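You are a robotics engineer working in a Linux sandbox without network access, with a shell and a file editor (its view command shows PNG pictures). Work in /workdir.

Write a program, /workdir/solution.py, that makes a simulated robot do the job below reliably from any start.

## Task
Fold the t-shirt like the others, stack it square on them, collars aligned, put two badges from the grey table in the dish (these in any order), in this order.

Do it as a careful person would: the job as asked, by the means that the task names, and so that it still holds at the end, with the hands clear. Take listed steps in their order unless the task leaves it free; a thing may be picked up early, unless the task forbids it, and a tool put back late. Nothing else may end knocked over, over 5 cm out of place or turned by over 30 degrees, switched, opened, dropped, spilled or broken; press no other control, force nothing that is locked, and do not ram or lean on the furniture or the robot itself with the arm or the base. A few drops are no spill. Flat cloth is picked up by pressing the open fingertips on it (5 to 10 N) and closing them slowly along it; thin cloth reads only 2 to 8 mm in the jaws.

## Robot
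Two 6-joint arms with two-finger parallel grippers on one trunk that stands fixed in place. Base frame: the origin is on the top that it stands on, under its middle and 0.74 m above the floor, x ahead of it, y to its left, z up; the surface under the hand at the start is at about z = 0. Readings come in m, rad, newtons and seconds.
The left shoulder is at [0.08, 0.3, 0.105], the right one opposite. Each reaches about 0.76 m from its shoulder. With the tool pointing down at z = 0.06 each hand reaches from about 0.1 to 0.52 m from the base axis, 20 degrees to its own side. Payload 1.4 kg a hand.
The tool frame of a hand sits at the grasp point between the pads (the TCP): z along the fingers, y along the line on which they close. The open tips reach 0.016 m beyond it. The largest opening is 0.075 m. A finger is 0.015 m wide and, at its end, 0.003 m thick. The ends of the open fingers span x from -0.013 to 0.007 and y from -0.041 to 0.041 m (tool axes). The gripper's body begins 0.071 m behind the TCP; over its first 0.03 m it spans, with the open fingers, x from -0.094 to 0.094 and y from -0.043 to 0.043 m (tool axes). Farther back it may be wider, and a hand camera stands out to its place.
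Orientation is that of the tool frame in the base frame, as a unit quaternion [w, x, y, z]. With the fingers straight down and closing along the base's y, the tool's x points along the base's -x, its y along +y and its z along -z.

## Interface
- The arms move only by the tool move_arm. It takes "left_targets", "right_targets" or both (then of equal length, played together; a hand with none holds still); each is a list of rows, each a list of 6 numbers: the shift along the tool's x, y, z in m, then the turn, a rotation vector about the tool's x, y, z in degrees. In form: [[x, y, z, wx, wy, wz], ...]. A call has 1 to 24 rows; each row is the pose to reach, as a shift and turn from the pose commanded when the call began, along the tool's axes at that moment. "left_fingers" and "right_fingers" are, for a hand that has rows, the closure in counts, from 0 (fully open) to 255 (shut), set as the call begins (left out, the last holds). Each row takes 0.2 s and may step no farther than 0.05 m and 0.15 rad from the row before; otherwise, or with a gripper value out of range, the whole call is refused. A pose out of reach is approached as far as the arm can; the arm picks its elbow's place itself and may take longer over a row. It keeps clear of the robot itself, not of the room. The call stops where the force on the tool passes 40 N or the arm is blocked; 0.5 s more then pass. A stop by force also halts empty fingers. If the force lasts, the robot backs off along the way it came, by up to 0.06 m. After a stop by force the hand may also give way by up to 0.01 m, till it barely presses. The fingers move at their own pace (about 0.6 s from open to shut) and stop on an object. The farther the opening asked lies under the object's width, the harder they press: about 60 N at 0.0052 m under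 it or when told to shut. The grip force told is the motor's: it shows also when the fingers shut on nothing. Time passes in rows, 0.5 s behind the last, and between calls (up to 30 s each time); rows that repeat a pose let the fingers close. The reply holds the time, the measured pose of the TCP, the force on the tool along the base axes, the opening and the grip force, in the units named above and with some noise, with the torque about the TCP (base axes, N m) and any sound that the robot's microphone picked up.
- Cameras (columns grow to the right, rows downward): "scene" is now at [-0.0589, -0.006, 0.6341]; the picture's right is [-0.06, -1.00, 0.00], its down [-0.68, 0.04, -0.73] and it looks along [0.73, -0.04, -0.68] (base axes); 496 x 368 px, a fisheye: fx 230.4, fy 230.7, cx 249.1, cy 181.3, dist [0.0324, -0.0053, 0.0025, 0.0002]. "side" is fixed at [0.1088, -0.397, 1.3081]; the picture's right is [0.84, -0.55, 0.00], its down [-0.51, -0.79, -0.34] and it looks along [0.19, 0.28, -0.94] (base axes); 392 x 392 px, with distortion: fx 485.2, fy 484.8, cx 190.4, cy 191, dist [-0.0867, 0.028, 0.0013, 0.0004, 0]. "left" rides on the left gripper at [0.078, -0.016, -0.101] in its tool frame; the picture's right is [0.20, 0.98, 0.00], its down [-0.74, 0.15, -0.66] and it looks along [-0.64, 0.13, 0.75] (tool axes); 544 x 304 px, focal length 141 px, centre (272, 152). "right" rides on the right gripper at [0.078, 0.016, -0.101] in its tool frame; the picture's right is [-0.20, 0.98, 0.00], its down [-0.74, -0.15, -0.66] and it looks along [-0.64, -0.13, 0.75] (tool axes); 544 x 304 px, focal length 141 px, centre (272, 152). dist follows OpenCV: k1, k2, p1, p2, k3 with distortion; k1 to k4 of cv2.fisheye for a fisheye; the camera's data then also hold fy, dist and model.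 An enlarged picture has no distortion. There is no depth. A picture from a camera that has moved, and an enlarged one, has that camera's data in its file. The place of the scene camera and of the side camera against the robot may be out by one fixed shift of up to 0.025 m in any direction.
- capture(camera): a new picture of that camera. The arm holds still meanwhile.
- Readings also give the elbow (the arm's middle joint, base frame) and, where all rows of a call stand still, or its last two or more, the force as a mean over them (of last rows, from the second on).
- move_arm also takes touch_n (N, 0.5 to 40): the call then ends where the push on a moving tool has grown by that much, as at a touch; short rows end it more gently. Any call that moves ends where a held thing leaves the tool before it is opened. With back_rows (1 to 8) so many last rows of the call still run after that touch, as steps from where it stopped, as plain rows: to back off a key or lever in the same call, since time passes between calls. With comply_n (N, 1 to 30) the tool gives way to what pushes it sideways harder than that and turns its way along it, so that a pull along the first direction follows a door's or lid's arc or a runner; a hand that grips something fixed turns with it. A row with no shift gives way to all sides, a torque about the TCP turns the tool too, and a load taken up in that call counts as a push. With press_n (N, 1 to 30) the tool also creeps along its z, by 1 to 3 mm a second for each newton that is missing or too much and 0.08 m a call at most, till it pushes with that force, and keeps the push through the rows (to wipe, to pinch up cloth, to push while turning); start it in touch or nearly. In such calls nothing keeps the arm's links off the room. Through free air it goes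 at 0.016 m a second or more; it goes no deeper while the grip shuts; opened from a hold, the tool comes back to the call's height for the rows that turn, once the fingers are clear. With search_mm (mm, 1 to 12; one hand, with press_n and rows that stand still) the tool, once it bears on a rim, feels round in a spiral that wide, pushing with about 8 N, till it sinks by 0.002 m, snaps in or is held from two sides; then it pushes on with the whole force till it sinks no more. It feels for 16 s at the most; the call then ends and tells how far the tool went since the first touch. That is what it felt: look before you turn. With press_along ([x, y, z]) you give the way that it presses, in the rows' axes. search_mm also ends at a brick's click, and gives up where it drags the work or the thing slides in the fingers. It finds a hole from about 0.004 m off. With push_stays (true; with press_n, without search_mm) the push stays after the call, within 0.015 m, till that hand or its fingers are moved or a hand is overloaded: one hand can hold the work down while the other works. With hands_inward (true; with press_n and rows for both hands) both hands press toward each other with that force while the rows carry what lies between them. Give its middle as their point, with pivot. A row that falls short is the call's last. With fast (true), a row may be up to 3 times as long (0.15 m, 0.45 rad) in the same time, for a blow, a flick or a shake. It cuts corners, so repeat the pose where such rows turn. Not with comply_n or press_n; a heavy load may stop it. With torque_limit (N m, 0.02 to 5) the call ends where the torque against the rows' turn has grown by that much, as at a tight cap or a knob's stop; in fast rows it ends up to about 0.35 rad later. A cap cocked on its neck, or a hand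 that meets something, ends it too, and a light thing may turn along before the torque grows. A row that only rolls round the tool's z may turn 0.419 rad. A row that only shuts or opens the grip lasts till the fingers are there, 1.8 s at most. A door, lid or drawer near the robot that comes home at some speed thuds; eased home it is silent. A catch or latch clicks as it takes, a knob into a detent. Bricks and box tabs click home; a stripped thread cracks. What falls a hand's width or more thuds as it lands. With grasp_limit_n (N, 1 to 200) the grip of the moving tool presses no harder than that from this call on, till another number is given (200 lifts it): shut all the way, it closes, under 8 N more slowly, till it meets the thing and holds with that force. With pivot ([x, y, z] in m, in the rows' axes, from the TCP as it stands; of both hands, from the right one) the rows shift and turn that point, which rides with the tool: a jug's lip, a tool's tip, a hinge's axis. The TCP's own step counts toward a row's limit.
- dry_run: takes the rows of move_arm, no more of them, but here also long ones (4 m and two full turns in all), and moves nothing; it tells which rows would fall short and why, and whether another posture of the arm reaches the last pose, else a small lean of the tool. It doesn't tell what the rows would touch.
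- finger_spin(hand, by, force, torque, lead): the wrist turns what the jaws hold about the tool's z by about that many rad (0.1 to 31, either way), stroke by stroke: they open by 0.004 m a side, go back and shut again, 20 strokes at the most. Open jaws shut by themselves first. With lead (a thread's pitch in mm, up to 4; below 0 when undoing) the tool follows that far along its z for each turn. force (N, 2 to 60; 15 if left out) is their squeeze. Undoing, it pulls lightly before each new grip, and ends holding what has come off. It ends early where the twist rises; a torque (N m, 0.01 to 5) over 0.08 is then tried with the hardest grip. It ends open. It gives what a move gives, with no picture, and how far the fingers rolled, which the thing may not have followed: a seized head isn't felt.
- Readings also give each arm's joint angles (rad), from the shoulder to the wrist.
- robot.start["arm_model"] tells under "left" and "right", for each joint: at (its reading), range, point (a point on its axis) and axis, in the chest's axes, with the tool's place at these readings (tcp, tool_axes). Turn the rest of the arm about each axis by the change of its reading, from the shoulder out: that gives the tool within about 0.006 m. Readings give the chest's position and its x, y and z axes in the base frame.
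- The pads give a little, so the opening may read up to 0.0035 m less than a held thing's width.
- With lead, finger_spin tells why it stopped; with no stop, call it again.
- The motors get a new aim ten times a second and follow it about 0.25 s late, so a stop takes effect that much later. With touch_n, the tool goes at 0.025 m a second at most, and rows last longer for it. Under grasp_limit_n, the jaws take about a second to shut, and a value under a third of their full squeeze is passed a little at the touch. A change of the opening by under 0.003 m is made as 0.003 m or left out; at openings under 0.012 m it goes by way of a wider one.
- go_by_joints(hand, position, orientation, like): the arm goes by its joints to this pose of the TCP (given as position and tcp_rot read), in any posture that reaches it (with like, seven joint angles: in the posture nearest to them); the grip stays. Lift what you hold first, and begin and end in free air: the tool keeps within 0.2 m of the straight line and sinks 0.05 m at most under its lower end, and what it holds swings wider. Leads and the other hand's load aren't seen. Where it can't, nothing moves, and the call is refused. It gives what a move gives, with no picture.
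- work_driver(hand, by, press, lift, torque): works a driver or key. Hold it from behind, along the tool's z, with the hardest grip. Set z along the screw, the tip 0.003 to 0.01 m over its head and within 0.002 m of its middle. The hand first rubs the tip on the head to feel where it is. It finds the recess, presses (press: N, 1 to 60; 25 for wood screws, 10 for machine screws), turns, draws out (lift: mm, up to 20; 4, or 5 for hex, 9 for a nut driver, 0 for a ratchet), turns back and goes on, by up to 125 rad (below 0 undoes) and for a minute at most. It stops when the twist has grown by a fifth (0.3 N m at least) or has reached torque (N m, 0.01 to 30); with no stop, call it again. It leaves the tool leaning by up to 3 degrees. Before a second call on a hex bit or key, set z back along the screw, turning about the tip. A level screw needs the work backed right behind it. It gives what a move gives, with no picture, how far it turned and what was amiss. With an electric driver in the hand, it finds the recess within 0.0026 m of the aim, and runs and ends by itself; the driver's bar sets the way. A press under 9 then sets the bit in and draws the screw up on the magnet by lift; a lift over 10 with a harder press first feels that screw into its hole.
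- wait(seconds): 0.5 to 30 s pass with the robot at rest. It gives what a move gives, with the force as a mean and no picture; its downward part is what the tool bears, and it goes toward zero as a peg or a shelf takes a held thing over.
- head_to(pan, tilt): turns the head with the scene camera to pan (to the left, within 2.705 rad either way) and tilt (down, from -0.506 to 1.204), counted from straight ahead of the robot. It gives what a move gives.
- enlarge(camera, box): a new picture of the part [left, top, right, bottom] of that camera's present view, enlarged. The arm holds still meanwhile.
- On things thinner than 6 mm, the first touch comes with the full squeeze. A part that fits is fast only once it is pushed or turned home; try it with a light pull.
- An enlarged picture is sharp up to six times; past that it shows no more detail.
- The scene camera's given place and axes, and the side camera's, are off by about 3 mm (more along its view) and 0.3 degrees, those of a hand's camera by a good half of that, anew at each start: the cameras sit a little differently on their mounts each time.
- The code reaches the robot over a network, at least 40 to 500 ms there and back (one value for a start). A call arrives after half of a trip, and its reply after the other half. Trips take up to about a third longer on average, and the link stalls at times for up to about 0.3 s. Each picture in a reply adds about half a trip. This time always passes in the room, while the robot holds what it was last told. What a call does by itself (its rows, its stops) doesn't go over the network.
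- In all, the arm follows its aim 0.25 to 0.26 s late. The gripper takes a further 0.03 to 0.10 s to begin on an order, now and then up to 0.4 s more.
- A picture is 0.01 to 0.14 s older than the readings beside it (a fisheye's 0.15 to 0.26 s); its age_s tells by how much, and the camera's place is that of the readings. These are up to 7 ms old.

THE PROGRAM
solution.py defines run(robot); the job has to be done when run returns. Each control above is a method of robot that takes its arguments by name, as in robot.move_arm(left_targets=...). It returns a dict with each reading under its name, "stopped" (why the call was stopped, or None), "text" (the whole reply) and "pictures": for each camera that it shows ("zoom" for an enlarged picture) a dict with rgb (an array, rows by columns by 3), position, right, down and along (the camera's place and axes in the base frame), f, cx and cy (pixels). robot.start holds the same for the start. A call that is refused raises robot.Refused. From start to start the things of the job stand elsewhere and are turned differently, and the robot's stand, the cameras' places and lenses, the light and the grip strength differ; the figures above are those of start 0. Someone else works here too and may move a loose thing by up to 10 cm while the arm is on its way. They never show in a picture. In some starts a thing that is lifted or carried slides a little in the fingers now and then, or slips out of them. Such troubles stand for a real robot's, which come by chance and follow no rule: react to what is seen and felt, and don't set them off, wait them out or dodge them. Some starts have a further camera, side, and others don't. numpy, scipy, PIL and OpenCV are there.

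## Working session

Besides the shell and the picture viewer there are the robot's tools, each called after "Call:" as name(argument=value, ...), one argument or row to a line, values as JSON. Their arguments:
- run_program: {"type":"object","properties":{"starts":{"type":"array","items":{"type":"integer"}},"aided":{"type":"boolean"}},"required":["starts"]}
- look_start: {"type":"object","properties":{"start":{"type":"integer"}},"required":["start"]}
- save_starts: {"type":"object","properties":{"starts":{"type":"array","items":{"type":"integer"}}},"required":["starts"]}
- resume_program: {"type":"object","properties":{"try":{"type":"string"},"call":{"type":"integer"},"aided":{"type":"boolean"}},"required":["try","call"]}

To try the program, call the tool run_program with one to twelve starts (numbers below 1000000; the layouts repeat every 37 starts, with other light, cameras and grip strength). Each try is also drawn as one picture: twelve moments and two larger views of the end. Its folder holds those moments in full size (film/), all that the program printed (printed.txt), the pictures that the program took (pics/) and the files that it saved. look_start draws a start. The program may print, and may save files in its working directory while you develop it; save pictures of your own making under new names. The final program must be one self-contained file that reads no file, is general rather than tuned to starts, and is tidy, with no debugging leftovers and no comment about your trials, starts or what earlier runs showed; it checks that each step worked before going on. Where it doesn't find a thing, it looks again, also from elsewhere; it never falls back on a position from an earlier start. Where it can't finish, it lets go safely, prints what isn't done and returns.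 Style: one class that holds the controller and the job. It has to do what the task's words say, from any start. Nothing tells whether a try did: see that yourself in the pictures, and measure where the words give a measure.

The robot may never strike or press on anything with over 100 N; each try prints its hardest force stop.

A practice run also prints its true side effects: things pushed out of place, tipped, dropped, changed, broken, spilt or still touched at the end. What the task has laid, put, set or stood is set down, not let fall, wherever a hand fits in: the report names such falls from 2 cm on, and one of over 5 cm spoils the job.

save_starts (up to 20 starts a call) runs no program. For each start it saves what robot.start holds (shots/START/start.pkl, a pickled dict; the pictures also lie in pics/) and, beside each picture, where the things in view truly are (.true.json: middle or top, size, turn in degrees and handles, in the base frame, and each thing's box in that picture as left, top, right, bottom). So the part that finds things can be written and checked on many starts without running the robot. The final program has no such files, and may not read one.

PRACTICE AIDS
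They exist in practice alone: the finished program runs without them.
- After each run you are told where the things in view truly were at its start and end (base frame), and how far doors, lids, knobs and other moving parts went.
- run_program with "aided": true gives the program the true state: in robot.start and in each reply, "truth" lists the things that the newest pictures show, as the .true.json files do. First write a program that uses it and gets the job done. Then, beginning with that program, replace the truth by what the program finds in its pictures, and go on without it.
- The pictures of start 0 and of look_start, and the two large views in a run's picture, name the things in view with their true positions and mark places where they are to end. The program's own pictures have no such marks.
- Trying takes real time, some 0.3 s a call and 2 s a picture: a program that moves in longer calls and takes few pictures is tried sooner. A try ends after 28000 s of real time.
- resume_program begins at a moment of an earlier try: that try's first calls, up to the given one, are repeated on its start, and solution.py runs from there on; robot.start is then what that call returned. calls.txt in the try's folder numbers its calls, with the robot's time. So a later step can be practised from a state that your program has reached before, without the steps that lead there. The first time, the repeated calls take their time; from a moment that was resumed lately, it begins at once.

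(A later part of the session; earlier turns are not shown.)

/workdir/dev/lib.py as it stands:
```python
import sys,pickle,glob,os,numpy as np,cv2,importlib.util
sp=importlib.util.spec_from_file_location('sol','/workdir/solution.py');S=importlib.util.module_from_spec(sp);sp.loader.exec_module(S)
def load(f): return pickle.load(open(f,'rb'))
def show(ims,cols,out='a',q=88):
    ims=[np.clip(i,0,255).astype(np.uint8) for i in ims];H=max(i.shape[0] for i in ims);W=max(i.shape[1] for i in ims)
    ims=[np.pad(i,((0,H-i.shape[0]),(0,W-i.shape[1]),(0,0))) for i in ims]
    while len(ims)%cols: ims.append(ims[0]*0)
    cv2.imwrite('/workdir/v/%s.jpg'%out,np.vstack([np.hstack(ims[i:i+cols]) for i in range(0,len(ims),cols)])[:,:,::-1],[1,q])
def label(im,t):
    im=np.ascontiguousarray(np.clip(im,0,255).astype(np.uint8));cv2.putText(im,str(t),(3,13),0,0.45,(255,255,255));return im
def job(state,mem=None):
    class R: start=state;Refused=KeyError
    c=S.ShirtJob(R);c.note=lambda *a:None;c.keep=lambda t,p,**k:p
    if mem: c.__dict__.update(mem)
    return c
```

```bash
cd /workdir; cat src/d_things.py src/e_pile.py; cat dev/seq.py; cat src/build.sh
```

```text
    # ---------------------------------------------------------------- the dish and the badges

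    def look_at_things(self):
        """Poses of the dish and of the badges on the table, and how many badges lie in the dish."""
        red = blue = np.zeros(GRID.shape[:2], bool)
        area = rectangle([0.29, self.table_right / 2 + 0.11], 0, 0.66, 0.26 - self.table_right)
        for right in (ASIDE, FRONT, ACROSS, BEHIND):
            self.park(FRONT, right)
            picture = self.keep('things', self.close_up(area))
            masks, camera = colours(picture, level(0)), picture["position"]
            red, blue = red | masks["red"], blue | masks["blue"]
            dishes = self.find_boxes(blue, camera, DISH)
            if dishes:
                self.dish_yaw = dishes[0][2] = self.dish_yaw + wrap(2 * (dishes[0][2] - self.dish_yaw)) / 2
                within = box_shadow(camera, dishes[0], DISH, -0.006)
                badges = self.find_boxes(red & ~within, camera, BADGE)
                marked = morph(red & within, cv2.MORPH_CLOSE, 0.012).sum() * CELL ** 2 / (BADGE[0] * BADGE[1])
                placed = int(marked > 0.4) + int(marked > 1.45)
                self.note('things', dishes[0], [b.round(3).tolist() for b in badges], marked, self.things())
                if len(badges) + placed >= 2:
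                    return dishes[0], [self.look_at_badge(badge) for badge in badges], placed
        raise RuntimeError("the dish and the two badges were not all found")

    def look_at_badge(self, badge):
        """The badge's pose from a closer picture, if that shows it."""
        picture = self.close_up(rectangle(badge, 0, 0.2, 0.2))
        found = self.find_boxes(colours(picture, level(0))["red"], picture["position"], BADGE)
        return next((pose for pose in found if distance(pose, badge) < 0.015), badge)

    def plan_carry(self, thing, goals, holds):
        """The right hand's poses to take a thing and to set it down at one of the goals.

        A hold is (x, y, closing direction, cost) in the thing's own frame.
        """
        choices = []
        for goal, hold, turn, tilt in itertools.product(goals, holds, (0, np.pi), np.arange(-5, 6) * 0.125):
            poses = []
            for place in thing, goal:
                x, y, closing = compose(place, np.array(hold[:3]))
                poses.append((np.array([x, y, TIPS]), about(Z, closing + turn - np.pi / 2) @ about(Y, tilt) @ DOWN))
            (first, first_margin), (last, last_margin) = (self.joints("right", *pose) for pose in poses)
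            raised = min(self.joints("right", point + 0.04 * Z, rotation)[1] for point, rotation in poses)
            near = min(self.wrist_radius("right", *pose) for pose in poses)
            twist = wrap(goal[2] - thing[2]) - (last[0] - first[0]) - (first[5] - last[5])
            if min(first_margin, last_margin, raised) > 0.08 and near > 0.165 and abs(twist) < 2:
                choices.append((hold[3] + abs(tilt) + 0.05 * (abs(first[5]) + abs(last[5])), poses))
        for _, (take, put) in sorted(choices, key=lambda choice: choice[0])[:12]:
            if self.feasible({"right": self.route("right", take) + self.low_way(take, put, 0.04) + [put]}):
                return take, put
        raise RuntimeError("the hand cannot reach the thing and its place")

    def low_way(self, take, put, lift):
        """Poses round the right arm's base that keep a carried thing level, a little above the table."""
        ends = [np.r_[distance(point, self.base("right")), self.azimuth("right", point), point[2] + lift]
                for point, _ in (take, put)]
        rolls = [self.joints("right", *pose)[0] @ [1, 0, 0, 0, 0, -1] for pose in (take, put)]
        turn = Rotation.from_matrix(put[1] @ take[1].T).as_rotvec()[2]
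        turn += 2 * np.pi * np.round((rolls[1] - rolls[0] - turn) / (2 * np.pi))
        return [(self.polar("right", *ends[0] + (ends[1] - ends[0]) * share), about(Z, turn * share) @ take[1])
                for share in np.linspace(0, 1, 5)]

    def lower(self, pose):
        """Bring the right hand down to a pose, stopping at a touch; whether it got there."""
        self.move({"right": [self.shifted("right", 0.03 * Z, pose)]}, speed=0.15)
        for _ in range(2):
            try:
                self.move({"right": [pose]}, speed=0.04, touch_n=14)
            except RuntimeError:
                self.note('touched', self.info('right'))
            if self.position("right")[2] < pose[0][2] + 0.008:
                return True
        return False

    def carry(self, take, put, widths, floor=0.0):
        """Take a thing whose width lies between these two, and set it down; whether all went well."""
        dish = widths[0] < 0.01
        rise = 0.006 * dish - 0.003 * (not dish)
        self.travel({"right": self.shifted("right", 0.05 * Z, take)}, opening=0.04 if dish else FULL_OPENING, height=0.1)
        done = self.lower(self.shifted("right", rise * Z, take))
        if done:
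            self.stay(["right"], 1, opening=0.0)
            self.note('took', self.info('right'))
            done = widths[0] < self.gap("right") < widths[1]
        if done:
            rise = self.position("right")[2] - TIPS
            try:
                self.move({"right": self.low_way(take, put, rise + (0.028 if dish else 0.04))}, speed=0.15)
                self.keep('carried', self.close_up(rectangle(put[0], 0, 0.3, 0.3)))
            except RuntimeError as error:
                self.note(error)
                done = False
            done = done and self.gap("right") > widths[0]
            self.lower(self.shifted("right", (rise + floor) * Z, put) if done else
                       self.reachable("right", at_height(self.position("right"), TIPS + rise), self.rotation("right")))
            self.note('put', self.info('right'))
        self.stay(["right"], 1, opening=min(self.gap("right") + (0.025 if dish else 0.01), FULL_OPENING))
        self.move({"right": [self.shifted("right", 0.07 * Z)]}, speed=0.15)
        return done

    def carry_dish(self, dish, goal):
        holds = [(*(DISH[side % 2] / 2 - 0.005) * heading(side * np.pi / 2)[:2], side * np.pi / 2, 0.15 * (1 - side % 2))
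                 for side in range(4)]
        if self.carry(*self.plan_carry(dish, [goal], holds), (0.0003, 0.015)):
            self.dish_yaw = goal[2]

    def carry_badge(self, badge, goals, floor=0.0):
        holds = [(0, 0, np.pi / 2, 0.0), (0, 0, 0.0, 0.6)]
        return self.carry(*self.plan_carry(badge, goals, holds), (0.025, 0.066), floor)

    def free_place(self, thing, size, others):
        """The nearest spot beside the work area where a thing is clear of the others' (place, radius)."""
        spots = GRID[::3, ::3].reshape(-1, 2)
        x, y = spots.T
        radius = np.linalg.norm(spots - self.base("right")[:2], axis=1)
        free = (radius > 0.21) & (radius < 0.45) & (x > 0.0) & (x < self.table_far - 0.05)
        free &= y > self.table_right + 0.025 + 0.12 * size[0]
        for place, reach in others:
            free &= np.linalg.norm(spots - place[:2], axis=1) > reach + size[0] / 2
        intrusion = np.maximum(y + size[0] / 2 + 0.01 - (self.middle - WORK_WIDTH / 2), 0)
        return spots[np.argmin(np.where(free, np.linalg.norm(spots - thing[:2], axis=1) + 10 * intrusion, np.inf))]

    def in_the_way(self, thing, size):
        corners = rectangle(thing, thing[2], *size[:2])
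        return corners[:, 1].max() > self.middle - WORK_WIDTH / 2 + 0.02 and corners[:, 0].max() > 0.11

    def clear_table(self):
        """Set the badges and the dish aside where they are in the shirt's way."""
        for _ in range(9):
            dish, badges, _ = self.look_at_things()
            crowded = self.in_the_way(dish, DISH)
            berth = self.free_place(np.array([0.2, dish[1]]), DISH, []) if crowded else dish
            movers = [badge for badge in badges
                      if self.in_the_way(badge, BADGE) or crowded and distance(badge, berth) < 0.11]
            if movers:
                others = [(badge, 0.065) for badge in badges if badge is not movers[0]]
                spot = self.free_place(movers[0], BADGE, others + [(dish, 0.09), (berth, 0.09)])
                self.carry_badge(movers[0], [np.r_[spot, yaw] for yaw in (0, np.pi)])
            elif crowded:
                if self.dish_home is None:
                    self.dish_home = dish
                self.carry_dish(dish, np.r_[berth, dish[2] - wrap(4 * dish[2]) / 4])
            else:
                return
        raise RuntimeError("the table could not be cleared")

    def return_dish(self):
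        """Put the dish back where it stood."""
        for _ in range(6):
            dish, badges, _ = self.look_at_things()
            home = self.dish_home
            if home is None or distance(dish, home) < 0.02 and abs(wrap(dish[2] - home[2])) < 0.2:
                self.dish_home = None
                return
            blocking = [badge for badge in badges if distance(badge, home) < 0.1]
            if blocking:
                others = [(badge, 0.065) for badge in badges if badge is not blocking[0]]
                spot = self.free_place(blocking[0], BADGE, others + [(dish, 0.09), (home, 0.09)])
                self.carry_badge(blocking[0], [np.r_[spot, yaw] for yaw in (0, np.pi)])
            else:
                self.carry_dish(dish, home)
        raise RuntimeError("the dish did not get back to its place")

    def put_badges(self):
        """Set the badges in the dish, side by side."""
        for _ in range(8):
            dish, badges, placed = self.look_at_things()
            if not badges:
                return
            spot = dish[:2] + (-0.024 if placed else 0.024) * heading(dish[2])[:2]
            self.carry_badge(badges[0], [np.r_[spot, dish[2] + yaw] for yaw in (np.pi / 2, -np.pi / 2)], floor=0.006)
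        raise RuntimeError("the badges did not get into the dish")

    # ---------------------------------------------------------------- the pile

    @staticmethod
    def strokes():
        """The arcs along which two fingertips can steer the pile, in the pile's own frame.

        Each has the fingers' (x, y, direction of push), the pile's poses on the way, and a cost.
        """
        contacts, courses, costs = [], [], []
        for side, slant, bend in itertools.product(range(4), np.arange(-4, 5) * 0.1,
                                                   (0, 0.8, -0.8, 1.8, -1.8, 3, -3, 5, -5, 7, -7)):
            normal, depth = side * np.pi / 2, PILE[side % 2] / 2 + PILE_MARGIN
            offset = -depth * np.tan(slant) - 0.006 * bend
            if abs(offset) < 0.052:
                contact = np.clip(offset, -0.044, 0.044) * heading(normal + np.pi / 2) - (depth + 0.004) * heading(normal)
                turns = bend * 0.02 * np.arange(23)
                steps = 0.02 * np.exp(1j * (normal + slant + (turns[1:] + turns[:-1]) / 2))
                course = np.r_[0, np.cumsum(steps)]
                contacts.append([*contact[:2], normal])
                courses.append(np.c_[course.real, course.imag, turns])
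                costs.append(slant ** 2 + 0.003 * bend ** 2)
        return np.array(contacts), np.array(courses), np.array(costs)

    def can_push(self, piles, contacts, blocked):
        """Along each course of the pile, up to where the table is free and the hand has room."""
        rim = np.array([[x, y, 0] for x in (-1, 0, 1) for y in (-1, 0, 1) if x or y])
        free = piles[..., 0] < self.table_far - 0.09
        for point in rim * (np.array(PILE) / 2 + PILE_MARGIN):
            column, row = np.moveaxis(cells(compose(piles, point)).astype(int), -1, 0)
            free &= ~blocked[np.clip(row, 0, len(MAP_X) - 1), np.clip(column, 0, len(MAP_Y) - 1)]
        free[..., :2] = True
        x, y, normal = np.moveaxis(compose(piles, compose(contacts, np.array([-0.044, 0, 0]))), -1, 0)
        base = self.base("left")
        radius, azimuth = np.hypot(x - base[0], y - base[1]), np.arctan2(y - base[1], x - base[0])
        free &= y + 0.052 < self.table_left
        free &= (radius > 0.165) & (radius < 0.53) & (np.abs(wrap(normal - azimuth + np.pi)) < 1.93)
        free &= (x > 0.075) | (y > 0.45)
        return np.logical_and.accumulate(free, axis=-1)

    def plan_push(self, goal, slack, blocked, banned):
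        """The first stroke (contact, course) of the shortest series that takes the pile to the goal."""
        contacts, courses, costs = self.strokes()
        states, firsts, spent = self.pile[None], None, np.zeros(1)
        for _ in range(6):
            piles = compose(states[:, None, None], courses)
            possible = self.can_push(piles, contacts[:, None], blocked)
            possible[..., 0] = False
            if firsts is None:
                possible[:, [any(np.allclose(contact, ban, atol=0.02) for ban in banned) for contact in contacts]] = False
            state, stroke, step = np.nonzero(possible)
            if not len(state):
                break
            states, spent = piles[possible], spent[state] + costs[stroke] + 0.02 * step
            firsts = np.c_[stroke, step] if firsts is None else firsts[state]
            errors = np.c_[states[:, :2] - goal[:2], wrap(states[:, 2] - goal[2])]
            misses = np.linalg.norm(errors / slack, axis=1)
            if misses.min() < 0.7:
                stroke, step = firsts[np.argmin(np.where(misses < 0.7, misses + spent, np.inf))]
                return contacts[stroke], courses[stroke, :step + 1]
            order = np.argsort(np.linalg.norm(errors * [1, 1, 0.15], axis=1) + 0.03 * spent)[:40000]
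            distinct = np.unique(np.round(states[order] / [0.03, 0.03, 0.25]), axis=0, return_index=True)[1]
            kept = order[np.sort(distinct)[:120]]
            states, firsts, spent = states[kept], firsts[kept], spent[kept]
        raise RuntimeError("no way was found to slide the pile")

    def push_pile(self, contact, course):
        """Push with both fingertips against one side, their straight edges ahead; False if the arm cannot."""
        places = compose(compose(self.pile, course), contact)
        places = places[np.unique(np.linspace(0, len(places) - 1, 7).astype(int))]

        def touching(place, back=0.0):
            forward, across = heading(place[2]), heading(place[2] + np.pi / 2)
            for lean in np.arange(0.1, -0.16, -0.05):
                point, rotation = self.gripping("left", at_height(place, TIPS) - back * forward, across,
                                                lean * forward - Z, forward)
                if self.wall_gap("left", point, rotation) > 0.005 and self.wrist_radius("left", point, rotation) > 0.165:
                    break
            return point + (0.04 * abs(rotation[2, 1]) + 0.008) * Z, rotation

        start, end = touching(places[0], 0.02), touching(places[-1], 0.015)
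        above = self.shifted("left", 0.07 * Z, start)
        path = [touching(place) for place in places]
        if not self.feasible({"left": self.route("left", above) + [start] + path + [end]}):
            return False
        self.note('push', contact, course[-1], [self.wrist_angles('left', *path[k]).round(2).tolist() for k in (0, -1)])
        self.travel({"left": above}, opening=FULL_OPENING)
        self.move({"left": [start]}, speed=0.1)
        if self.position("left")[2] > start[0][2] + 0.012:
            self.move({"left": [above]})
            return True
        self.note(self.info('left'))
        self.move({"left": path}, speed=0.1)
        self.note(self.info('left'))
        self.pile = compose(self.pile, course[-1])
        self.move({"left": [end, self.shifted("left", 0.08 * Z, end)]})
        return True

    def shift_pile(self, goal, slack, keep_off=None):
        """Bring the pile to within the slack (x, y, yaw) of a pose, looking after each stroke."""
        blocked = (GRID[..., 1] > self.table_left + 0.01) | (GRID[..., 0] < 0.0)
        blocked |= (GRID[..., 0] < 0.105) & (GRID[..., 1] < 0.41)
        if keep_off is not None:
            blocked |= keep_off
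        for _ in range(9):
            pile = self.look_at_pile()
            if np.linalg.norm(np.r_[pile[:2] - goal[:2], wrap(pile[2] - goal[2])] / slack) < 1:
                return
            if self.pile_home is None:
                self.pile_home = pile
            banned = []
            while True:
                contact, course = self.plan_push(goal, slack, blocked, banned)
                if self.push_pile(contact, course):
                    break
                self.note('banned', contact)
                banned.append(contact)
        raise RuntimeError("the pile did not get to its place")
#!/usr/bin/env python3
# seq.py out tag dirs... : top views of kept pictures, a row per try
from lib import *
out,tag=sys.argv[1:3];N=int(os.environ.get('N',8));Z=float(os.environ.get('Z',0.7));ims=[];F=int(os.environ.get('F',0))
for d in sys.argv[3:]:
    row=[]
    for f in sorted(glob.glob('/workdir/'+d+'/k*_%s.pkl'%tag),key=lambda f:int(os.path.basename(f)[1:].split('_')[0]))[F:][:N]:
        pic,st,mem,_=load(f);im=S.sample(pic,S.level(0.004)).astype(np.uint8)
        T=[t for t in st.get('truth',[]) if t['name']=='yellow t-shirt']
        im=np.ascontiguousarray(im[30:320,255:615]);im=cv2.resize(np.clip(im*(150/max(np.median(im),40)),0,255).astype(np.uint8),None,fx=Z,fy=Z,interpolation=cv2.INTER_AREA)
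        if T:
            for k,p in enumerate(T[0]['own_corners']+[T[0]['neck']]):
                q=((S.cells(np.array(p)*[1,mem['mirror'],1])-[255,30])*Z).astype(int);cv2.putText(im,'0123n'[k],(q[0]-4,q[1]+4),0,0.4,(255,0,0),1)
        row.append(label(im,d.split('start')[-1]+' '+os.path.basename(f)[:3]))
    if row: ims+=row+[row[0]*0]*(N-len(row))
show(ims,N,out)
#!/bin/bash
# build.sh experiment  -> development solution.py
cd /workdir/src; cat a_head.py b_motion.py $(ls [c-h]_*.py 2>/dev/null) dev_tail.py $1 > /workdir/solution.py; python3 -m py_compile /workdir/solution.py
```

Call:
run_program(
  starts=[0,13,22,23,7,30,2,9,20,34,21,25],
  aided=true,
)

```text
start 0: the program crashed; ended at 244 s after 151 calls; force stops 0; side effects: badge dish was pushed out of place; picture: runs/041_start0/film.png
truly, at the start (base frame, m): yellow t-shirt middle [0.4, 0.068, 0.022], its own corners (two of the hem, then the upper outer ends) [[0.444, 0.102, 0.003], [0.397, 0.061, 0.002], [0.353, 0.12, 0.001], [0.47, -0.034, 0.002]], the middle of its top edge [0.363, 0.023, 0.002], 22% lying open; badge middle [0.407, -0.086, 0.008], turned -54.0 degrees; badge dish top [0.437, -0.217, 0.004], turned -8.0 degrees; badge middle [0.422, -0.382, 0.008], turned -63.0 degrees; dish middle [0.437, -0.217, 0.015], turned -8.0 degrees; folded yellow t-shirt middle [0.349, 0.475, 0.052], turned 111.0 degrees; folded yellow t-shirt middle [0.345, 0.471, 0.031], turned 112.0 degrees; folded yellow t-shirt middle [0.348, 0.476, 0.01], turned 109.0 degrees
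truly, at the end (base frame, m): yellow t-shirt middle [0.33, -0.025, 0.005], its own corners (two of the hem, then the upper outer ends) [[0.184, -0.167, 0.024], [0.18, 0.127, 0.014], [0.444, 0.204, 0.015], [0.436, -0.266, 0.005]], the middle of its top edge [0.526, -0.03, 0.002], 88% lying open; badge middle [0.508, -0.338, 0.008], turned 180.0 degrees; badge dish top [0.255, -0.388, 0.004], turned -1.0 degrees; badge middle [0.422, -0.382, 0.008], turned -63.0 degrees; folded yellow t-shirt middle [0.349, 0.475, 0.052], turned 111.0 degrees; folded yellow t-shirt middle [0.345, 0.471, 0.031], turned 112.0 degrees; dish middle [0.255, -0.388, 0.015], turned -1.0 degrees; folded yellow t-shirt middle [0.348, 0.476, 0.01], turned 109.0 degrees
Traceback (most recent call last):
  File "solution.py", line 1421, in run
    c.survey();c.fold_shirt();c.stack_shirt();c.note('done',c.shirt(),c.slabs())
               ~~~~~~~~~~~~^^
  File "solution.py", line 1375, in fold_shirt
    pose = self.unfold()
  File "solution.py", line 1283, in unfold
    choices = self.holds_by_hem(*hem, face_up, ["hem", "shoulders", "side"][again:])
                                               ~~~~~~~~~~~~~~~~~~~~~~~~~~~~^^^^^^^^
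TypeError: slice indices must be integers or None or have an __index__ method

start 13: the program ran to its end; ended at 370 s after 256 calls; force stops 0; side effects: badge dish was pushed out of place; picture: runs/041_start13/film.png
truly, at the start (base frame, m): yellow t-shirt middle [0.327, 0.248, 0.022], its own corners (two of the hem, then the upper outer ends) [[0.378, 0.27, 0.003], [0.322, 0.243, 0.002], [0.296, 0.311, 0.001], [0.367, 0.132, 0.002]], the middle of its top edge [0.28, 0.215, 0.002], 22% lying open; badge middle [0.489, -0.145, 0.008], turned -15.0 degrees; badge dish top [0.331, 0.026, 0.004], turned -179.0 degrees; badge middle [0.461, 0.058, 0.008], turned 19.0 degrees; dish middle [0.331, 0.026, 0.015], turned -179.0 degrees; folded yellow t-shirt middle [0.37, 0.605, 0.031], turned 93.0 degrees; folded yellow t-shirt middle [0.377, 0.612, 0.052], turned 92.0 degrees; folded yellow t-shirt middle [0.376, 0.613, 0.01], turned 90.0 degrees
truly, at the end (base frame, m): yellow t-shirt middle [0.362, 0.052, 0.004], its own corners (two of the hem, then the upper outer ends) [[0.215, 0.202, 0.027], [0.22, -0.077, 0.017], [0.469, -0.186, 0.01], [0.489, 0.227, 0.019]], the middle of its top edge [0.555, 0.054, 0.002], 87% lying open; badge middle [0.452, -0.276, 0.008], turned -4.0 degrees; badge dish top [0.273, -0.311, 0.004], turned 179.0 degrees; badge middle [0.367, -0.236, 0.008], turned 0.0 degrees; dish middle [0.273, -0.311, 0.015], turned 179.0 degrees

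start 22: the program crashed; ended at 176 s after 96 calls; force stops 0; side effects: badge dish was pushed out of place; picture: runs/041_start22/film.png
truly, at the start (base frame, m): yellow t-shirt middle [0.265, 0.252, 0.022], its own corners (two of the hem, then the upper outer ends) [[0.319, 0.267, 0.003], [0.26, 0.247, 0.002], [0.242, 0.319, 0.001], [0.29, 0.132, 0.002]], the middle of its top edge [0.214, 0.225, 0.002], 22% lying open; badge middle [0.395, -0.319, 0.008], turned 12.0 degrees; badge dish top [0.232, 0.015, 0.004], turned -76.0 degrees; badge middle [0.222, -0.165, 0.008], turned 137.0 degrees; dish middle [0.232, 0.015, 0.015], turned -76.0 degrees; folded yellow t-shirt middle [0.228, 0.61, 0.052], turned 63.0 degrees; folded yellow t-shirt middle [0.223, 0.604, 0.031], turned 64.0 degrees; folded yellow t-shirt middle [0.231, 0.607, 0.01], turned 61.0 degrees
truly, at the end (base frame, m): yellow t-shirt middle [0.353, 0.058, 0.006], its own corners (two of the hem, then the upper outer ends) [[0.204, -0.087, 0.019], [0.211, 0.187, 0.007], [0.444, 0.238, 0.001], [0.489, -0.108, 0.017]], the middle of its top edge [0.55, 0.068, 0.002], 81% lying open; badge middle [0.478, -0.278, 0.008], turned -178.0 degrees; badge dish top [0.279, -0.313, 0.004], turned -88.0 degrees; badge middle [0.395, -0.319, 0.008], turned 12.0 degrees; dish middle [0.279, -0.313, 0.015], turned -88.0 degrees; folded yellow t-shirt middle [0.228, 0.61, 0.052], turned 63.0 degrees; folded yellow t-shirt middle [0.223, 0.604, 0.031], turned 64.0 degrees; folded yellow t-shirt middle [0.231, 0.607, 0.01], turned 61.0 degrees
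Traceback (most recent call last):
  File "solution.py", line 1421, in run
    c.survey();c.fold_shirt();c.stack_shirt();c.note('done',c.shirt(),c.slabs())
               ~~~~~~~~~~~~^^
  File "solution.py", line 1375, in fold_shirt
    pose = self.unfold()
  File "solution.py", line 1283, in unfold
    choices = self.holds_by_hem(*hem, face_up, ["hem", "shoulders", "side"][again:])
                                               ~~~~~~~~~~~~~~~~~~~~~~~~~~~~^^^^^^^^
TypeError: slice indices must be integers or None or have an __index__ method

start 23: the program ran to its end; ended at 297 s after 193 calls; force stops 0; side effects: badge dish was pushed out of place; picture: runs/041_start23/film.png
truly, at the start (base frame, m): yellow t-shirt middle [0.364, 0.117, 0.022], its own corners (two of the hem, then the upper outer ends) [[0.419, 0.117, 0.003], [0.358, 0.113, 0.002], [0.359, 0.187, 0.001], [0.356, -0.006, 0.002]], the middle of its top edge [0.307, 0.104, 0.002], 22% lying open; badge middle [0.412, -0.217, 0.008], turned -53.0 degrees; badge dish top [0.212, -0.242, 0.004], turned 65.0 degrees; badge middle [0.424, -0.029, 0.008], turned -94.0 degrees; dish middle [0.212, -0.242, 0.015], turned 65.0 degrees; folded yellow t-shirt middle [0.331, 0.506, 0.052], turned 83.0 degrees; folded yellow t-shirt middle [0.325, 0.506, 0.031], turned 85.0 degrees; folded yellow t-shirt middle [0.332, 0.513, 0.01], turned 82.0 degrees
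truly, at the end (base frame, m): yellow t-shirt middle [0.332, -0.03, 0.005], its own corners (two of the hem, then the upper outer ends) [[0.179, 0.103, 0.006], [0.183, -0.147, 0.012], [0.435, -0.214, 0.019], [0.467, 0.192, 0.007]], the middle of its top edge [0.517, -0.06, 0.006], 83% lying open; badge middle [0.409, -0.35, 0.008], turned 1.0 degrees; badge dish top [0.252, -0.386, 0.004], turned 91.0 degrees; badge middle [0.496, -0.39, 0.008], turned -180.0 degrees; dish middle [0.252, -0.386, 0.015], turned 91.0 degrees; folded yellow t-shirt middle [0.325, 0.506, 0.031], turned 85.0 degrees; folded yellow t-shirt middle [0.331, 0.506, 0.052], turned 83.0 degrees; folded yellow t-shirt middle [0.332, 0.513, 0.01], turned 82.0 degrees

start 7: the program ran to its end; ended at 404 s after 219 calls; force stops 0; side effects: badge dish was pushed out of place; picture: runs/041_start7/film.png
truly, at the start (base frame, m): yellow t-shirt middle [0.349, 0.276, 0.022], its own corners (two of the hem, then the upper outer ends) [[0.401, 0.298, 0.003], [0.345, 0.271, 0.002], [0.318, 0.339, 0.001], [0.391, 0.16, 0.002]], the middle of its top edge [0.303, 0.242, 0.002], 22% lying open; badge middle [0.093, -0.151, 0.008], turned -71.0 degrees; badge dish top [0.396, -0.051, 0.004], turned 149.0 degrees; badge middle [0.303, -0.264, 0.008], turned 81.0 degrees; folded yellow t-shirt middle [0.337, 0.521, 0.052], turned 113.0 degrees; folded yellow t-shirt middle [0.334, 0.518, 0.031], turned 114.0 degrees; folded yellow t-shirt middle [0.336, 0.524, 0.01], turned 111.0 degrees; dish middle [0.396, -0.051, 0.015], turned 149.0 degrees
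truly, at the end (base frame, m): yellow t-shirt middle [0.347, 0.072, 0.01], its own corners (two of the hem, then the upper outer ends) [[0.149, -0.069, 0.002], [0.202, 0.155, 0.025], [0.424, 0.238, 0.001], [0.4, -0.071, 0.001]], the middle of its top edge [0.546, 0.083, 0.007], 75% lying open; badge middle [0.388, -0.284, 0.008], turned -178.0 degrees; badge dish top [0.272, -0.31, 0.004], turned -177.0 degrees; badge middle [0.468, -0.326, 0.008], turned 3.0 degrees; dish middle [0.272, -0.31, 0.015], turned -177.0 degrees; folded yellow t-shirt middle [0.334, 0.518, 0.031], turned 114.0 degrees; folded yellow t-shirt middle [0.337, 0.521, 0.052], turned 113.0 degrees; folded yellow t-shirt middle [0.336, 0.524, 0.01], turned 111.0 degrees

start 30: the program ran to its end; ended at 345 s after 214 calls; force stops 0; side effects: none; picture: runs/041_start30/film.png
truly, at the start (base frame, m): yellow t-shirt middle [0.256, 0.242, 0.022], its own corners (two of the hem, then the upper outer ends) [[0.31, 0.256, 0.003], [0.251, 0.237, 0.002], [0.235, 0.309, 0.001], [0.278, 0.121, 0.002]], the middle of its top edge [0.205, 0.216, 0.002], 22% lying open; badge middle [0.171, -0.006, 0.008], turned -156.0 degrees; badge dish top [0.26, -0.275, 0.004], turned 85.0 degrees; badge middle [0.127, -0.132, 0.008], turned -142.0 degrees; dish middle [0.26, -0.275, 0.015], turned 85.0 degrees; folded yellow t-shirt middle [0.355, 0.616, 0.052], turned 60.0 degrees; folded yellow t-shirt middle [0.35, 0.61, 0.031], turned 61.0 degrees; folded yellow t-shirt middle [0.358, 0.613, 0.01], turned 59.0 degrees
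truly, at the end (base frame, m): yellow t-shirt middle [0.309, 0.027, 0.008], its own corners (two of the hem, then the upper outer ends) [[0.258, 0.298, 0.015], [0.367, 0.021, 0.021], [0.236, -0.19, 0.031], [0.507, 0.111, 0.006]], the middle of its top edge [0.366, -0.1, 0.002], 55% lying open; badge middle [0.384, -0.284, 0.008], turned 179.0 degrees; badge dish top [0.278, -0.316, 0.004], turned 92.0 degrees; badge middle [0.478, -0.283, 0.008], turned -178.0 degrees; dish middle [0.278, -0.316, 0.015], turned 92.0 degrees; folded yellow t-shirt middle [0.35, 0.61, 0.031], turned 61.0 degrees; folded yellow t-shirt middle [0.355, 0.616, 0.052], turned 60.0 degrees; folded yellow t-shirt middle [0.358, 0.613, 0.01], turned 59.0 degrees

start 2: the program ran to its end; ended at 301 s after 167 calls; force stops 0; side effects: shirt pile was pushed out of place; picture: runs/041_start2/film.png
truly, at the start (base frame, m): yellow t-shirt middle [0.424, -0.139, 0.022], its own corners (two of the hem, then the upper outer ends) [[0.479, -0.13, 0.003], [0.419, -0.143, 0.002], [0.409, -0.07, 0.001], [0.436, -0.261, 0.002]], the middle of its top edge [0.371, -0.16, 0.002], 22% lying open; badge middle [0.214, -0.575, 0.008], turned -122.0 degrees; badge dish top [0.007, -0.527, 0.004], turned 41.0 degrees; badge middle [0.539, -0.418, 0.008], turned 176.0 degrees; folded yellow t-shirt middle [0.382, 0.147, 0.052], turned 79.0 degrees; folded yellow t-shirt middle [0.376, 0.15, 0.031], turned 80.0 degrees; dish middle [0.007, -0.527, 0.015], turned 41.0 degrees; folded yellow t-shirt middle [0.383, 0.154, 0.01], turned 78.0 degrees
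truly, at the end (base frame, m): yellow t-shirt middle [0.343, -0.036, 0.006], its own corners (two of the hem, then the upper outer ends) [[0.181, 0.072, 0.011], [0.19, -0.171, 0.023], [0.448, -0.23, 0.001], [0.457, 0.181, 0.018]], the middle of its top edge [0.534, -0.029, 0.004], 82% lying open; badge middle [0.214, -0.575, 0.008], turned -122.0 degrees; badge dish top [0.007, -0.527, 0.004], turned 41.0 degrees; badge middle [0.539, -0.418, 0.008], turned 176.0 degrees; folded yellow t-shirt middle [0.288, 0.286, 0.052], turned 88.0 degrees; folded yellow t-shirt middle [0.281, 0.283, 0.031], turned 89.0 degrees; folded yellow t-shirt middle [0.285, 0.284, 0.01], turned 88.0 degrees; dish middle [0.007, -0.527, 0.015], turned 41.0 degrees

start 9: the program crashed; ended at 131 s after 90 calls; force stops 0; side effects: shirt pile was pushed out of place; picture: runs/041_start9/film.png
truly, at the start (base frame, m): yellow t-shirt middle [0.399, -0.103, 0.022], its own corners (two of the hem, then the upper outer ends) [[0.452, -0.084, 0.003], [0.395, -0.108, 0.002], [0.372, -0.038, 0.001], [0.432, -0.221, 0.002]], the middle of its top edge [0.35, -0.133, 0.002], 22% lying open; badge middle [0.154, -0.676, 0.008], turned 17.0 degrees; badge dish top [0.039, -0.483, 0.004], turned 168.0 degrees; badge middle [0.428, -0.451, 0.008], turned -17.0 degrees; folded yellow t-shirt middle [0.4, 0.265, 0.052], turned 58.0 degrees; folded yellow t-shirt middle [0.395, 0.26, 0.031], turned 59.0 degrees; folded yellow t-shirt middle [0.403, 0.262, 0.01], turned 57.0 degrees; dish middle [0.039, -0.483, 0.015], turned 168.0 degrees
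truly, at the end (base frame, m): yellow t-shirt middle [0.363, -0.055, 0.006], its own corners (two of the hem, then the upper outer ends) [[0.205, -0.184, 0.02], [0.206, 0.091, 0.022], [0.467, 0.157, 0.007], [0.401, -0.233, 0.001]], the middle of its top edge [0.563, -0.066, 0.002], 84% lying open; badge middle [0.154, -0.676, 0.008], turned 17.0 degrees; badge dish top [0.039, -0.483, 0.004], turned 168.0 degrees; badge middle [0.428, -0.451, 0.008], turned -17.0 degrees; folded yellow t-shirt middle [0.28, 0.297, 0.052], turned 86.0 degrees; folded yellow t-shirt middle [0.275, 0.296, 0.031], turned 86.0 degrees; folded yellow t-shirt middle [0.278, 0.297, 0.01], turned 83.0 degrees; dish middle [0.039, -0.483, 0.015], turned 168.0 degrees
Traceback (most recent call last):
  File "solution.py", line 1421, in run
    c.survey();c.fold_shirt();c.stack_shirt();c.note('done',c.shirt(),c.slabs())
               ~~~~~~~~~~~~^^
  File "solution.py", line 1375, in fold_shirt
    pose = self.unfold()
  File "solution.py", line 1283, in unfold
    choices = self.holds_by_hem(*hem, face_up, ["hem", "shoulders", "side"][again:])
                                               ~~~~~~~~~~~~~~~~~~~~~~~~~~~~^^^^^^^^
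TypeError: slice indices must be integers or None or have an __index__ method

start 20: the program ran to its end; ended at 301 s after 178 calls; force stops 0; side effects: shirt pile was pushed out of place; picture: runs/041_start20/film.png
truly, at the start (base frame, m): yellow t-shirt middle [0.289, -0.139, 0.022], its own corners (two of the hem, then the upper outer ends) [[0.34, -0.116, 0.003], [0.285, -0.145, 0.002], [0.257, -0.077, 0.001], [0.332, -0.254, 0.002]], the middle of its top edge [0.243, -0.174, 0.002], 22% lying open; badge middle [0.285, -0.534, 0.008], turned -165.0 degrees; badge dish top [0.104, -0.546, 0.004], turned -5.0 degrees; badge middle [0.455, -0.304, 0.008], turned -90.0 degrees; dish middle [0.104, -0.546, 0.015], turned -5.0 degrees; folded yellow t-shirt middle [0.292, 0.211, 0.052], turned 90.0 degrees; folded yellow t-shirt middle [0.284, 0.205, 0.031], turned 92.0 degrees; folded yellow t-shirt middle [0.292, 0.213, 0.01], turned 89.0 degrees; fire extinguisher middle [0.751, 0.409, 0.07], turned 0.0 degrees
truly, at the end (base frame, m): yellow t-shirt middle [0.287, -0.067, 0.005], its own corners (two of the hem, then the upper outer ends) [[0.15, 0.087, 0.009], [0.158, -0.171, 0.021], [0.408, -0.215, 0.014], [0.418, 0.161, 0.006]], the middle of its top edge [0.478, -0.091, 0.002], 85% lying open; badge middle [0.446, -0.383, 0.008], turned 179.0 degrees; badge dish top [0.104, -0.546, 0.004], turned -5.0 degrees; badge middle [0.285, -0.534, 0.008], turned -165.0 degrees; folded yellow t-shirt middle [0.296, 0.286, 0.052], turned 82.0 degrees; folded yellow t-shirt middle [0.291, 0.288, 0.031], turned 84.0 degrees; folded yellow t-shirt middle [0.296, 0.288, 0.01], turned 82.0 degrees; dish middle [0.104, -0.546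, 0.015], turned -5.0 degrees

start 34: the program ran to its end; ended at 210 s after 138 calls; force stops 0; side effects: none; picture: runs/041_start34/film.png
truly, at the start (base frame, m): yellow t-shirt middle [0.311, -0.186, 0.022], its own corners (two of the hem, then the upper outer ends) [[0.364, -0.17, 0.003], [0.306, -0.191, 0.002], [0.287, -0.12, 0.001], [0.338, -0.306, 0.002]], the middle of its top edge [0.26, -0.214, 0.002], 22% lying open; badge middle [0.397, -0.503, 0.008], turned 148.0 degrees; badge dish top [0.072, -0.529, 0.004], turned 22.0 degrees; badge middle [0.393, -0.348, 0.008], turned 13.0 degrees; dish middle [0.072, -0.529, 0.015], turned 22.0 degrees; folded yellow t-shirt middle [0.264, 0.234, 0.052], turned 90.0 degrees; folded yellow t-shirt middle [0.256, 0.229, 0.031], turned 91.0 degrees; folded yellow t-shirt middle [0.264, 0.237, 0.01], turned 89.0 degrees; fire extinguisher middle [0.801, 0.359, 0.07], turned 0.0 degrees
truly, at the end (base frame, m): yellow t-shirt middle [0.289, -0.09, 0.007], its own corners (two of the hem, then the upper outer ends) [[0.26, -0.34, 0.011], [0.388, -0.09, 0.006], [0.136, 0.096, 0.018], [0.5, -0.173, 0.001]], the middle of its top edge [0.353, 0.042, 0.002], 57% lying open; badge middle [0.397, -0.503, 0.008], turned 148.0 degrees; badge dish top [0.072, -0.529, 0.004], turned 22.0 degrees; badge middle [0.393, -0.348, 0.008], turned 13.0 degrees; folded yellow t-shirt middle [0.264, 0.234, 0.052], turned 90.0 degrees; folded yellow t-shirt middle [0.256, 0.229, 0.031], turned 91.0 degrees; folded yellow t-shirt middle [0.264, 0.237, 0.01], turned 89.0 degrees; dish middle [0.072, -0.529, 0.015], turned 22.0 degrees

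start 21: the program ran to its end; ended at 86 s after 59 calls; force stops 0; side effects: none; picture: runs/041_start21/film.png
truly, at the start (base frame, m): yellow t-shirt middle [0.235, -0.192, 0.022], its own corners (two of the hem, then the upper outer ends) [[0.188, -0.221, 0.003], [0.238, -0.186, 0.002], [0.275, -0.249, 0.001], [0.177, -0.083, 0.002]], the middle of its top edge [0.276, -0.151, 0.002], 22% lying open; badge middle [0.112, 0.069, 0.008], turned 140.0 degrees; badge dish top [0.434, 0.166, 0.004], turned 101.0 degrees; badge middle [0.278, 0.271, 0.008], turned 132.0 degrees; dish middle [0.434, 0.166, 0.015], turned 101.0 degrees; folded yellow t-shirt middle [0.175, -0.559, 0.052], turned -71.0 degrees; folded yellow t-shirt middle [0.179, -0.554, 0.031], turned -70.0 degrees; folded yellow t-shirt middle [0.176, -0.559, 0.01], turned -72.0 degrees
truly, at the end (base frame, m): yellow t-shirt middle [0.235, -0.192, 0.022], its own corners (two of the hem, then the upper outer ends) [[0.188, -0.221, 0.003], [0.238, -0.186, 0.002], [0.275, -0.249, 0.001], [0.177, -0.083, 0.002]], the middle of its top edge [0.276, -0.151, 0.002], 22% lying open; badge middle [0.383, 0.279, 0.008], turned 178.0 degrees; badge dish top [0.434, 0.166, 0.004], turned 101.0 degrees; badge middle [0.461, 0.326, 0.008], turned 179.0 degrees; folded yellow t-shirt middle [0.175, -0.559, 0.052], turned -71.0 degrees; folded yellow t-shirt middle [0.179, -0.554, 0.031], turned -70.0 degrees; folded yellow t-shirt middle [0.176, -0.559, 0.01], turned -72.0 degrees

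start 25: the program crashed; ended at 338 s after 175 calls; force stops 0; side effects: badge dish was pushed out of place; picture: runs/041_start25/film.png
truly, at the start (base frame, m): yellow t-shirt middle [0.214, -0.187, 0.022], its own corners (two of the hem, then the upper outer ends) [[0.158, -0.194, 0.003], [0.219, -0.183, 0.002], [0.226, -0.256, 0.001], [0.206, -0.064, 0.002]], the middle of its top edge [0.268, -0.168, 0.002], 22% lying open; badge middle [0.338, 0.254, 0.008], turned -133.0 degrees; badge dish top [0.53, 0.221, 0.004], turned 99.0 degrees; badge middle [0.114, 0.078, 0.008], turned 153.0 degrees; folded yellow t-shirt middle [0.274, -0.363, 0.052], turned -78.0 degrees; folded yellow t-shirt middle [0.279, -0.352, 0.031], turned -77.0 degrees; folded yellow t-shirt middle [0.276, -0.359, 0.01], turned -80.0 degrees; dish middle [0.53, 0.221, 0.015], turned 99.0 degrees
truly, at the end (base frame, m): yellow t-shirt middle [0.335, 0.007, 0.005], its own corners (two of the hem, then the upper outer ends) [[0.175, -0.128, 0.018], [0.171, 0.158, 0.017], [0.463, 0.223, 0.013], [0.435, -0.193, 0.001]], the middle of its top edge [0.53, -0.012, 0.004], 86% lying open; badge middle [0.371, 0.352, 0.008], turned 173.0 degrees; badge dish top [0.253, 0.377, 0.004], turned 85.0 degrees; badge middle [0.459, 0.352, 0.008], turned 172.0 degrees; folded yellow t-shirt middle [0.274, -0.363, 0.052], turned -78.0 degrees; folded yellow t-shirt middle [0.279, -0.352, 0.031], turned -77.0 degrees; folded yellow t-shirt middle [0.276, -0.359, 0.01], turned -80.0 degrees; dish middle [0.253, 0.377, 0.015], turned 85.0 degrees
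Traceback (most recent call last):
  File "solution.py", line 1421, in run
    c.survey();c.fold_shirt();c.stack_shirt();c.note('done',c.shirt(),c.slabs())
               ~~~~~~~~~~~~^^
  File "solution.py", line 1375, in fold_shirt
    pose = self.unfold()
  File "solution.py", line 1283, in unfold
    choices = self.holds_by_hem(*hem, face_up, ["hem", "shoulders", "side"][again:])
                                               ~~~~~~~~~~~~~~~~~~~~~~~~~~~~^^^^^^^^
TypeError: slice indices must be integers or None or have an __index__ method
```

```bash
cd /workdir/dev; N=8 python3 seq.py a shirt runs/041_start{0,13,22,23,7,30}; N=8 python3 seq.py b shirt runs/041_start{2,9,20,34,21,25}; cd ..; for s in 0 13 22 23 7 30 2 9 20 34 21 25; do echo == $s; grep -E "pair|trouble|failed|ready|no side|side|strip|folded" runs/041_start$s/log.txt | cut -c1-170; done
```

```text
== 0
[   98|  240| 67] pair [0.483, 0.043, 2.431] [0.26, -0.267, -0.128] new left True
[  128|  477| 84] pair [0.289, 0.163, 3.103] [0.513, 0.052, 2.113] new right True
[  161|  664|102] pair [0.578, -0.047, 1.744] [0.28, -0.193, -0.125] new left False
[  161|  664|102] pair [0.28, -0.193, -0.125] [0.578, -0.047, 1.744] new right False
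[  161|  665|103] pair [0.182, 0.152, 3.293] [0.578, -0.047, 1.744] new right True
[  185|  771|118] pair [0.483, 0.08, 2.13] [0.26, -0.242, 0.439] new left True
[  213|  926|134] pair [0.477, -0.159, 4.661] [0.491, 0.119, 4.661] hem False
[  213|  927|135] pair [0.491, 0.119, 4.661] [0.477, -0.159, 4.661] hem True
[  243| 1074|151] ready? 0.885 0.234 0.396
== 13
[  190|  388|153] pair [0.443, 0.076, 2.54] [0.271, -0.204, -0.836] new left True
[  222|  617|168] pair [0.275, 0.217, 2.985] [0.379, -0.009, 1.284] new right True
[  250|  794|185] pair [0.532, 0.036, 1.104] [0.207, -0.13, -0.342] new left True
[  265|  871|191] trouble the arm stopped: stopped in row 10 (right hand): the held thing left the tool; the commanded pose is now the measured one
[  295| 1002|209] pair [0.372, 0.191, 2.532] [0.264, -0.206, -0.725] new left True
[  318| 1113|226] pair [0.26, 0.257, 2.551] [0.477, -0.067, 1.106] new right True
[  346| 1255|243] pair [0.517, 0.149, 4.628] [0.494, -0.123, 4.628] hem True
[  370| 1357|256] failed the shirt could not be laid flat
== 22
[  111|  289| 67] pair [0.439, 0.217, 2.862] [0.269, -0.192, -0.451] new left True
[  147|  528| 82] pair [0.536, 0.16, 4.57] [0.497, -0.112, 4.57] hem True
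[  176|  666| 96] ready? 0.864 0.193 0.38
== 23
[  108|  282| 82] pair [0.377, 0.151, 3.182] [0.268, -0.26, -0.576] new left True
[  137|  480| 97] pair [0.543, 0.122, 4.68] [0.535, -0.15, 4.68] hem True
[  164|  636|114] pair [0.375, 0.119, 1.592] [0.381, -0.163, 1.592] shoulders True
[  189|  784|129] pair [0.427, 0.032, 1.71] [0.251, -0.173, 0.265] new left True
[  216|  950|144] pair [0.214, 0.159, 3.655] [0.482, 0.042, 2.017] new right True
[  244| 1150|163] pair [0.536, 0.005, 1.608] [0.284, -0.193, -0.002] new left True
[  272| 1292|179] pair [0.519, -0.056, 5.069] [0.435, 0.168, 5.069] hem False
[  272| 1293|180] pair [0.435, 0.168, 5.069] [0.519, -0.056, 5.069] hem True
[  297| 1409|193] failed the shirt could not be laid flat
== 7
[  185|  423|111] pair [0.499, 0.178, 2.779] [0.271, -0.194, -0.367] new left True
[  221|  654|126] pair [0.473, 0.207, 4.784] [0.491, -0.037, 4.784] hem True
[  251|  808|141] pair [0.386, 0.214, 1.715] [0.426, -0.066, 1.715] shoulders True
[  282|  996|155] pair [0.403, -0.121, 4.472] [0.462, 0.122, 4.472] hem False
[  282|  997|156] pair [0.462, 0.122, 4.472] [0.403, -0.121, 4.472] hem True
[  312| 1153|171] pair [0.526, 0.029, 1.528] [0.203, -0.084, -0.036] new left True
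[  345| 1301|188] pair [0.301, 0.241, 2.958] [0.408, -0.132, 1.219] new right True
[  376| 1440|206] pair [0.181, -0.133, 3.317] [0.44, -0.087, 3.317] hem True
[  404| 1529|219] failed the shirt could not be laid flat
== 30
[  133|  314| 93] pair [0.463, 0.09, 2.335] [0.278, -0.198, -0.726] new left True
[  162|  555|108] pair [0.265, 0.215, 2.68] [0.369, -0.008, 1.342] new right True
[  197|  783|126] pair [0.153, -0.042, 2.822] [0.409, -0.127, 2.822] hem True
[  220|  910|144] pair [0.417, 0.225, 0.18] [0.178, 0.181, 0.18] hem True
[  253| 1097|163] pair [0.456, 0.108, 1.678] [0.233, -0.109, -0.06] new left True
[  284| 1259|184] pair [0.276, 0.24, 2.825] [0.487, -0.054, 1.122] new right True
[  314| 1401|201] pair [0.505, 0.133, 1.91] [0.181, -0.132, -0.68] new left True
[  345| 1549|214] failed the shirt could not be laid flat
== 2
[   78|  258| 50] pair [0.421, -0.074, 2.587] [0.264, -0.316, -0.436] new left True
[  117|  560| 75] pair [0.494, 0.112, 4.838] [0.528, -0.154, 4.838] hem True
[  148|  692| 92] pair [0.542, -0.028, 1.696] [0.261, -0.191, -0.071] new left True
[  180|  857|109] pair [0.22, 0.145, 3.369] [0.448, -0.099, 1.535] new right True
[  214| 1020|124] pair [0.464, 0.097, 1.87] [0.301, -0.227, 0.059] new left True
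[  244| 1167|141] pair [0.19, 0.137, 3.673] [0.46, -0.04, 1.371] new right True
[  270| 1295|155] pair [0.49, -0.131, 4.993] [0.418, 0.119, 4.993] hem False
[  270| 1296|156] pair [0.418, 0.119, 4.993] [0.49, -0.131, 4.993] hem True
[  300| 1424|167] failed the shirt could not be laid flat
== 9
[   75|  243| 55] pair [0.402, -0.035, 2.784] [0.264, -0.308, -0.487] new left True
[  104|  482| 74] pair [0.457, -0.029, 4.215] [0.324, -0.273, 4.215] hem True
[  131|  633| 90] ready? 0.854 0.207 0.396
== 20
[   90|  251| 62] pair [0.445, -0.099, 2.12] [0.252, -0.314, -0.562] new left True
[  117|  481| 79] pair [0.125, 0.148, 3.564] [0.392, -0.015, 1.818] new right True
[  146|  637| 93] ready? 0.912 0.159 0.396
[  146|  641| 97] pair [0.232, -0.204, 3.149] [0.48, -0.202, 3.149] hem False
[  146|  641| 98] pair [0.23, 0.082, 3.149] [0.478, 0.084, 3.149] shoulders True
[  181|  863|113] pair [0.421, -0.073, 1.337] [0.243, -0.145, 0.482] new left True
[  217| 1075|135] pair [0.12, 0.134, 3.862] [0.504, -0.067, 1.73] new right True
[  246| 1212|150] pair [0.455, 0.061, 1.764] [0.277, -0.302, 0.609] new left True
[  276| 1357|167] pair [0.455, 0.096, 4.855] [0.494, -0.174, 4.855] hem True
[  301| 1459|178] failed the shirt could not be laid flat
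== 34
[   33|  132| 30] pair [0.46, -0.062, 2.519] [0.255, -0.303, -0.516] new left True
[   59|  340| 45] pair [0.168, 0.101, 3.895] [0.466, -0.027, 1.706] new right True
[   84|  536| 63] pair [0.445, 0.081, 6.229] [0.187, 0.095, 6.229] hem True
[  108|  693| 79] pair [0.436, -0.21, 4.719] [0.434, 0.068, 4.719] hem False
[  108|  694| 80] pair [0.434, 0.068, 4.719] [0.436, -0.21, 4.719] hem True
[  134|  821| 96] pair [0.485, -0.172, 1.598] [0.478, 0.09, 1.598] shoulders False
[  134|  821| 97] pair [0.198, 0.083, 0.027] [0.478, 0.09, 0.027] side True
[  156|  934|112] pair [0.5, -0.074, 1.891] [0.267, -0.226, 0.076] new left True
[  182| 1074|127] pair [0.165, 0.095, 3.668] [0.546, -0.068, 1.486] new right True
[  210| 1231|138] failed the shirt could not be laid flat
== 21
[   85|  109| 59] failed the dish and the two badges were not all found
== 25
[  139|  354| 82] pair [0.456, -0.03, 2.728] [0.297, -0.263, -0.372] new left True
[  167|  567| 97] pair [0.167, 0.1, 3.761] [0.399, -0.029, 1.847] new right True
[  204|  769|112] pair [0.522, -0.06, 1.476] [0.251, -0.176, -0.083] new left True
[  239|  951|129] pair [0.242, 0.157, 3.274] [0.527, -0.109, 1.638] new right True
[  271| 1097|144] pair [0.519, 0.066, 2.109] [0.254, -0.221, 0.317] new left True
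[  304| 1255|158] pair [0.498, -0.133, 4.804] [0.474, 0.137, 4.804] hem False
[  304| 1256|159] pair [0.474, 0.137, 4.804] [0.498, -0.133, 4.804] hem True
[  337| 1388|175] ready? 0.865 0.195 0.391
```

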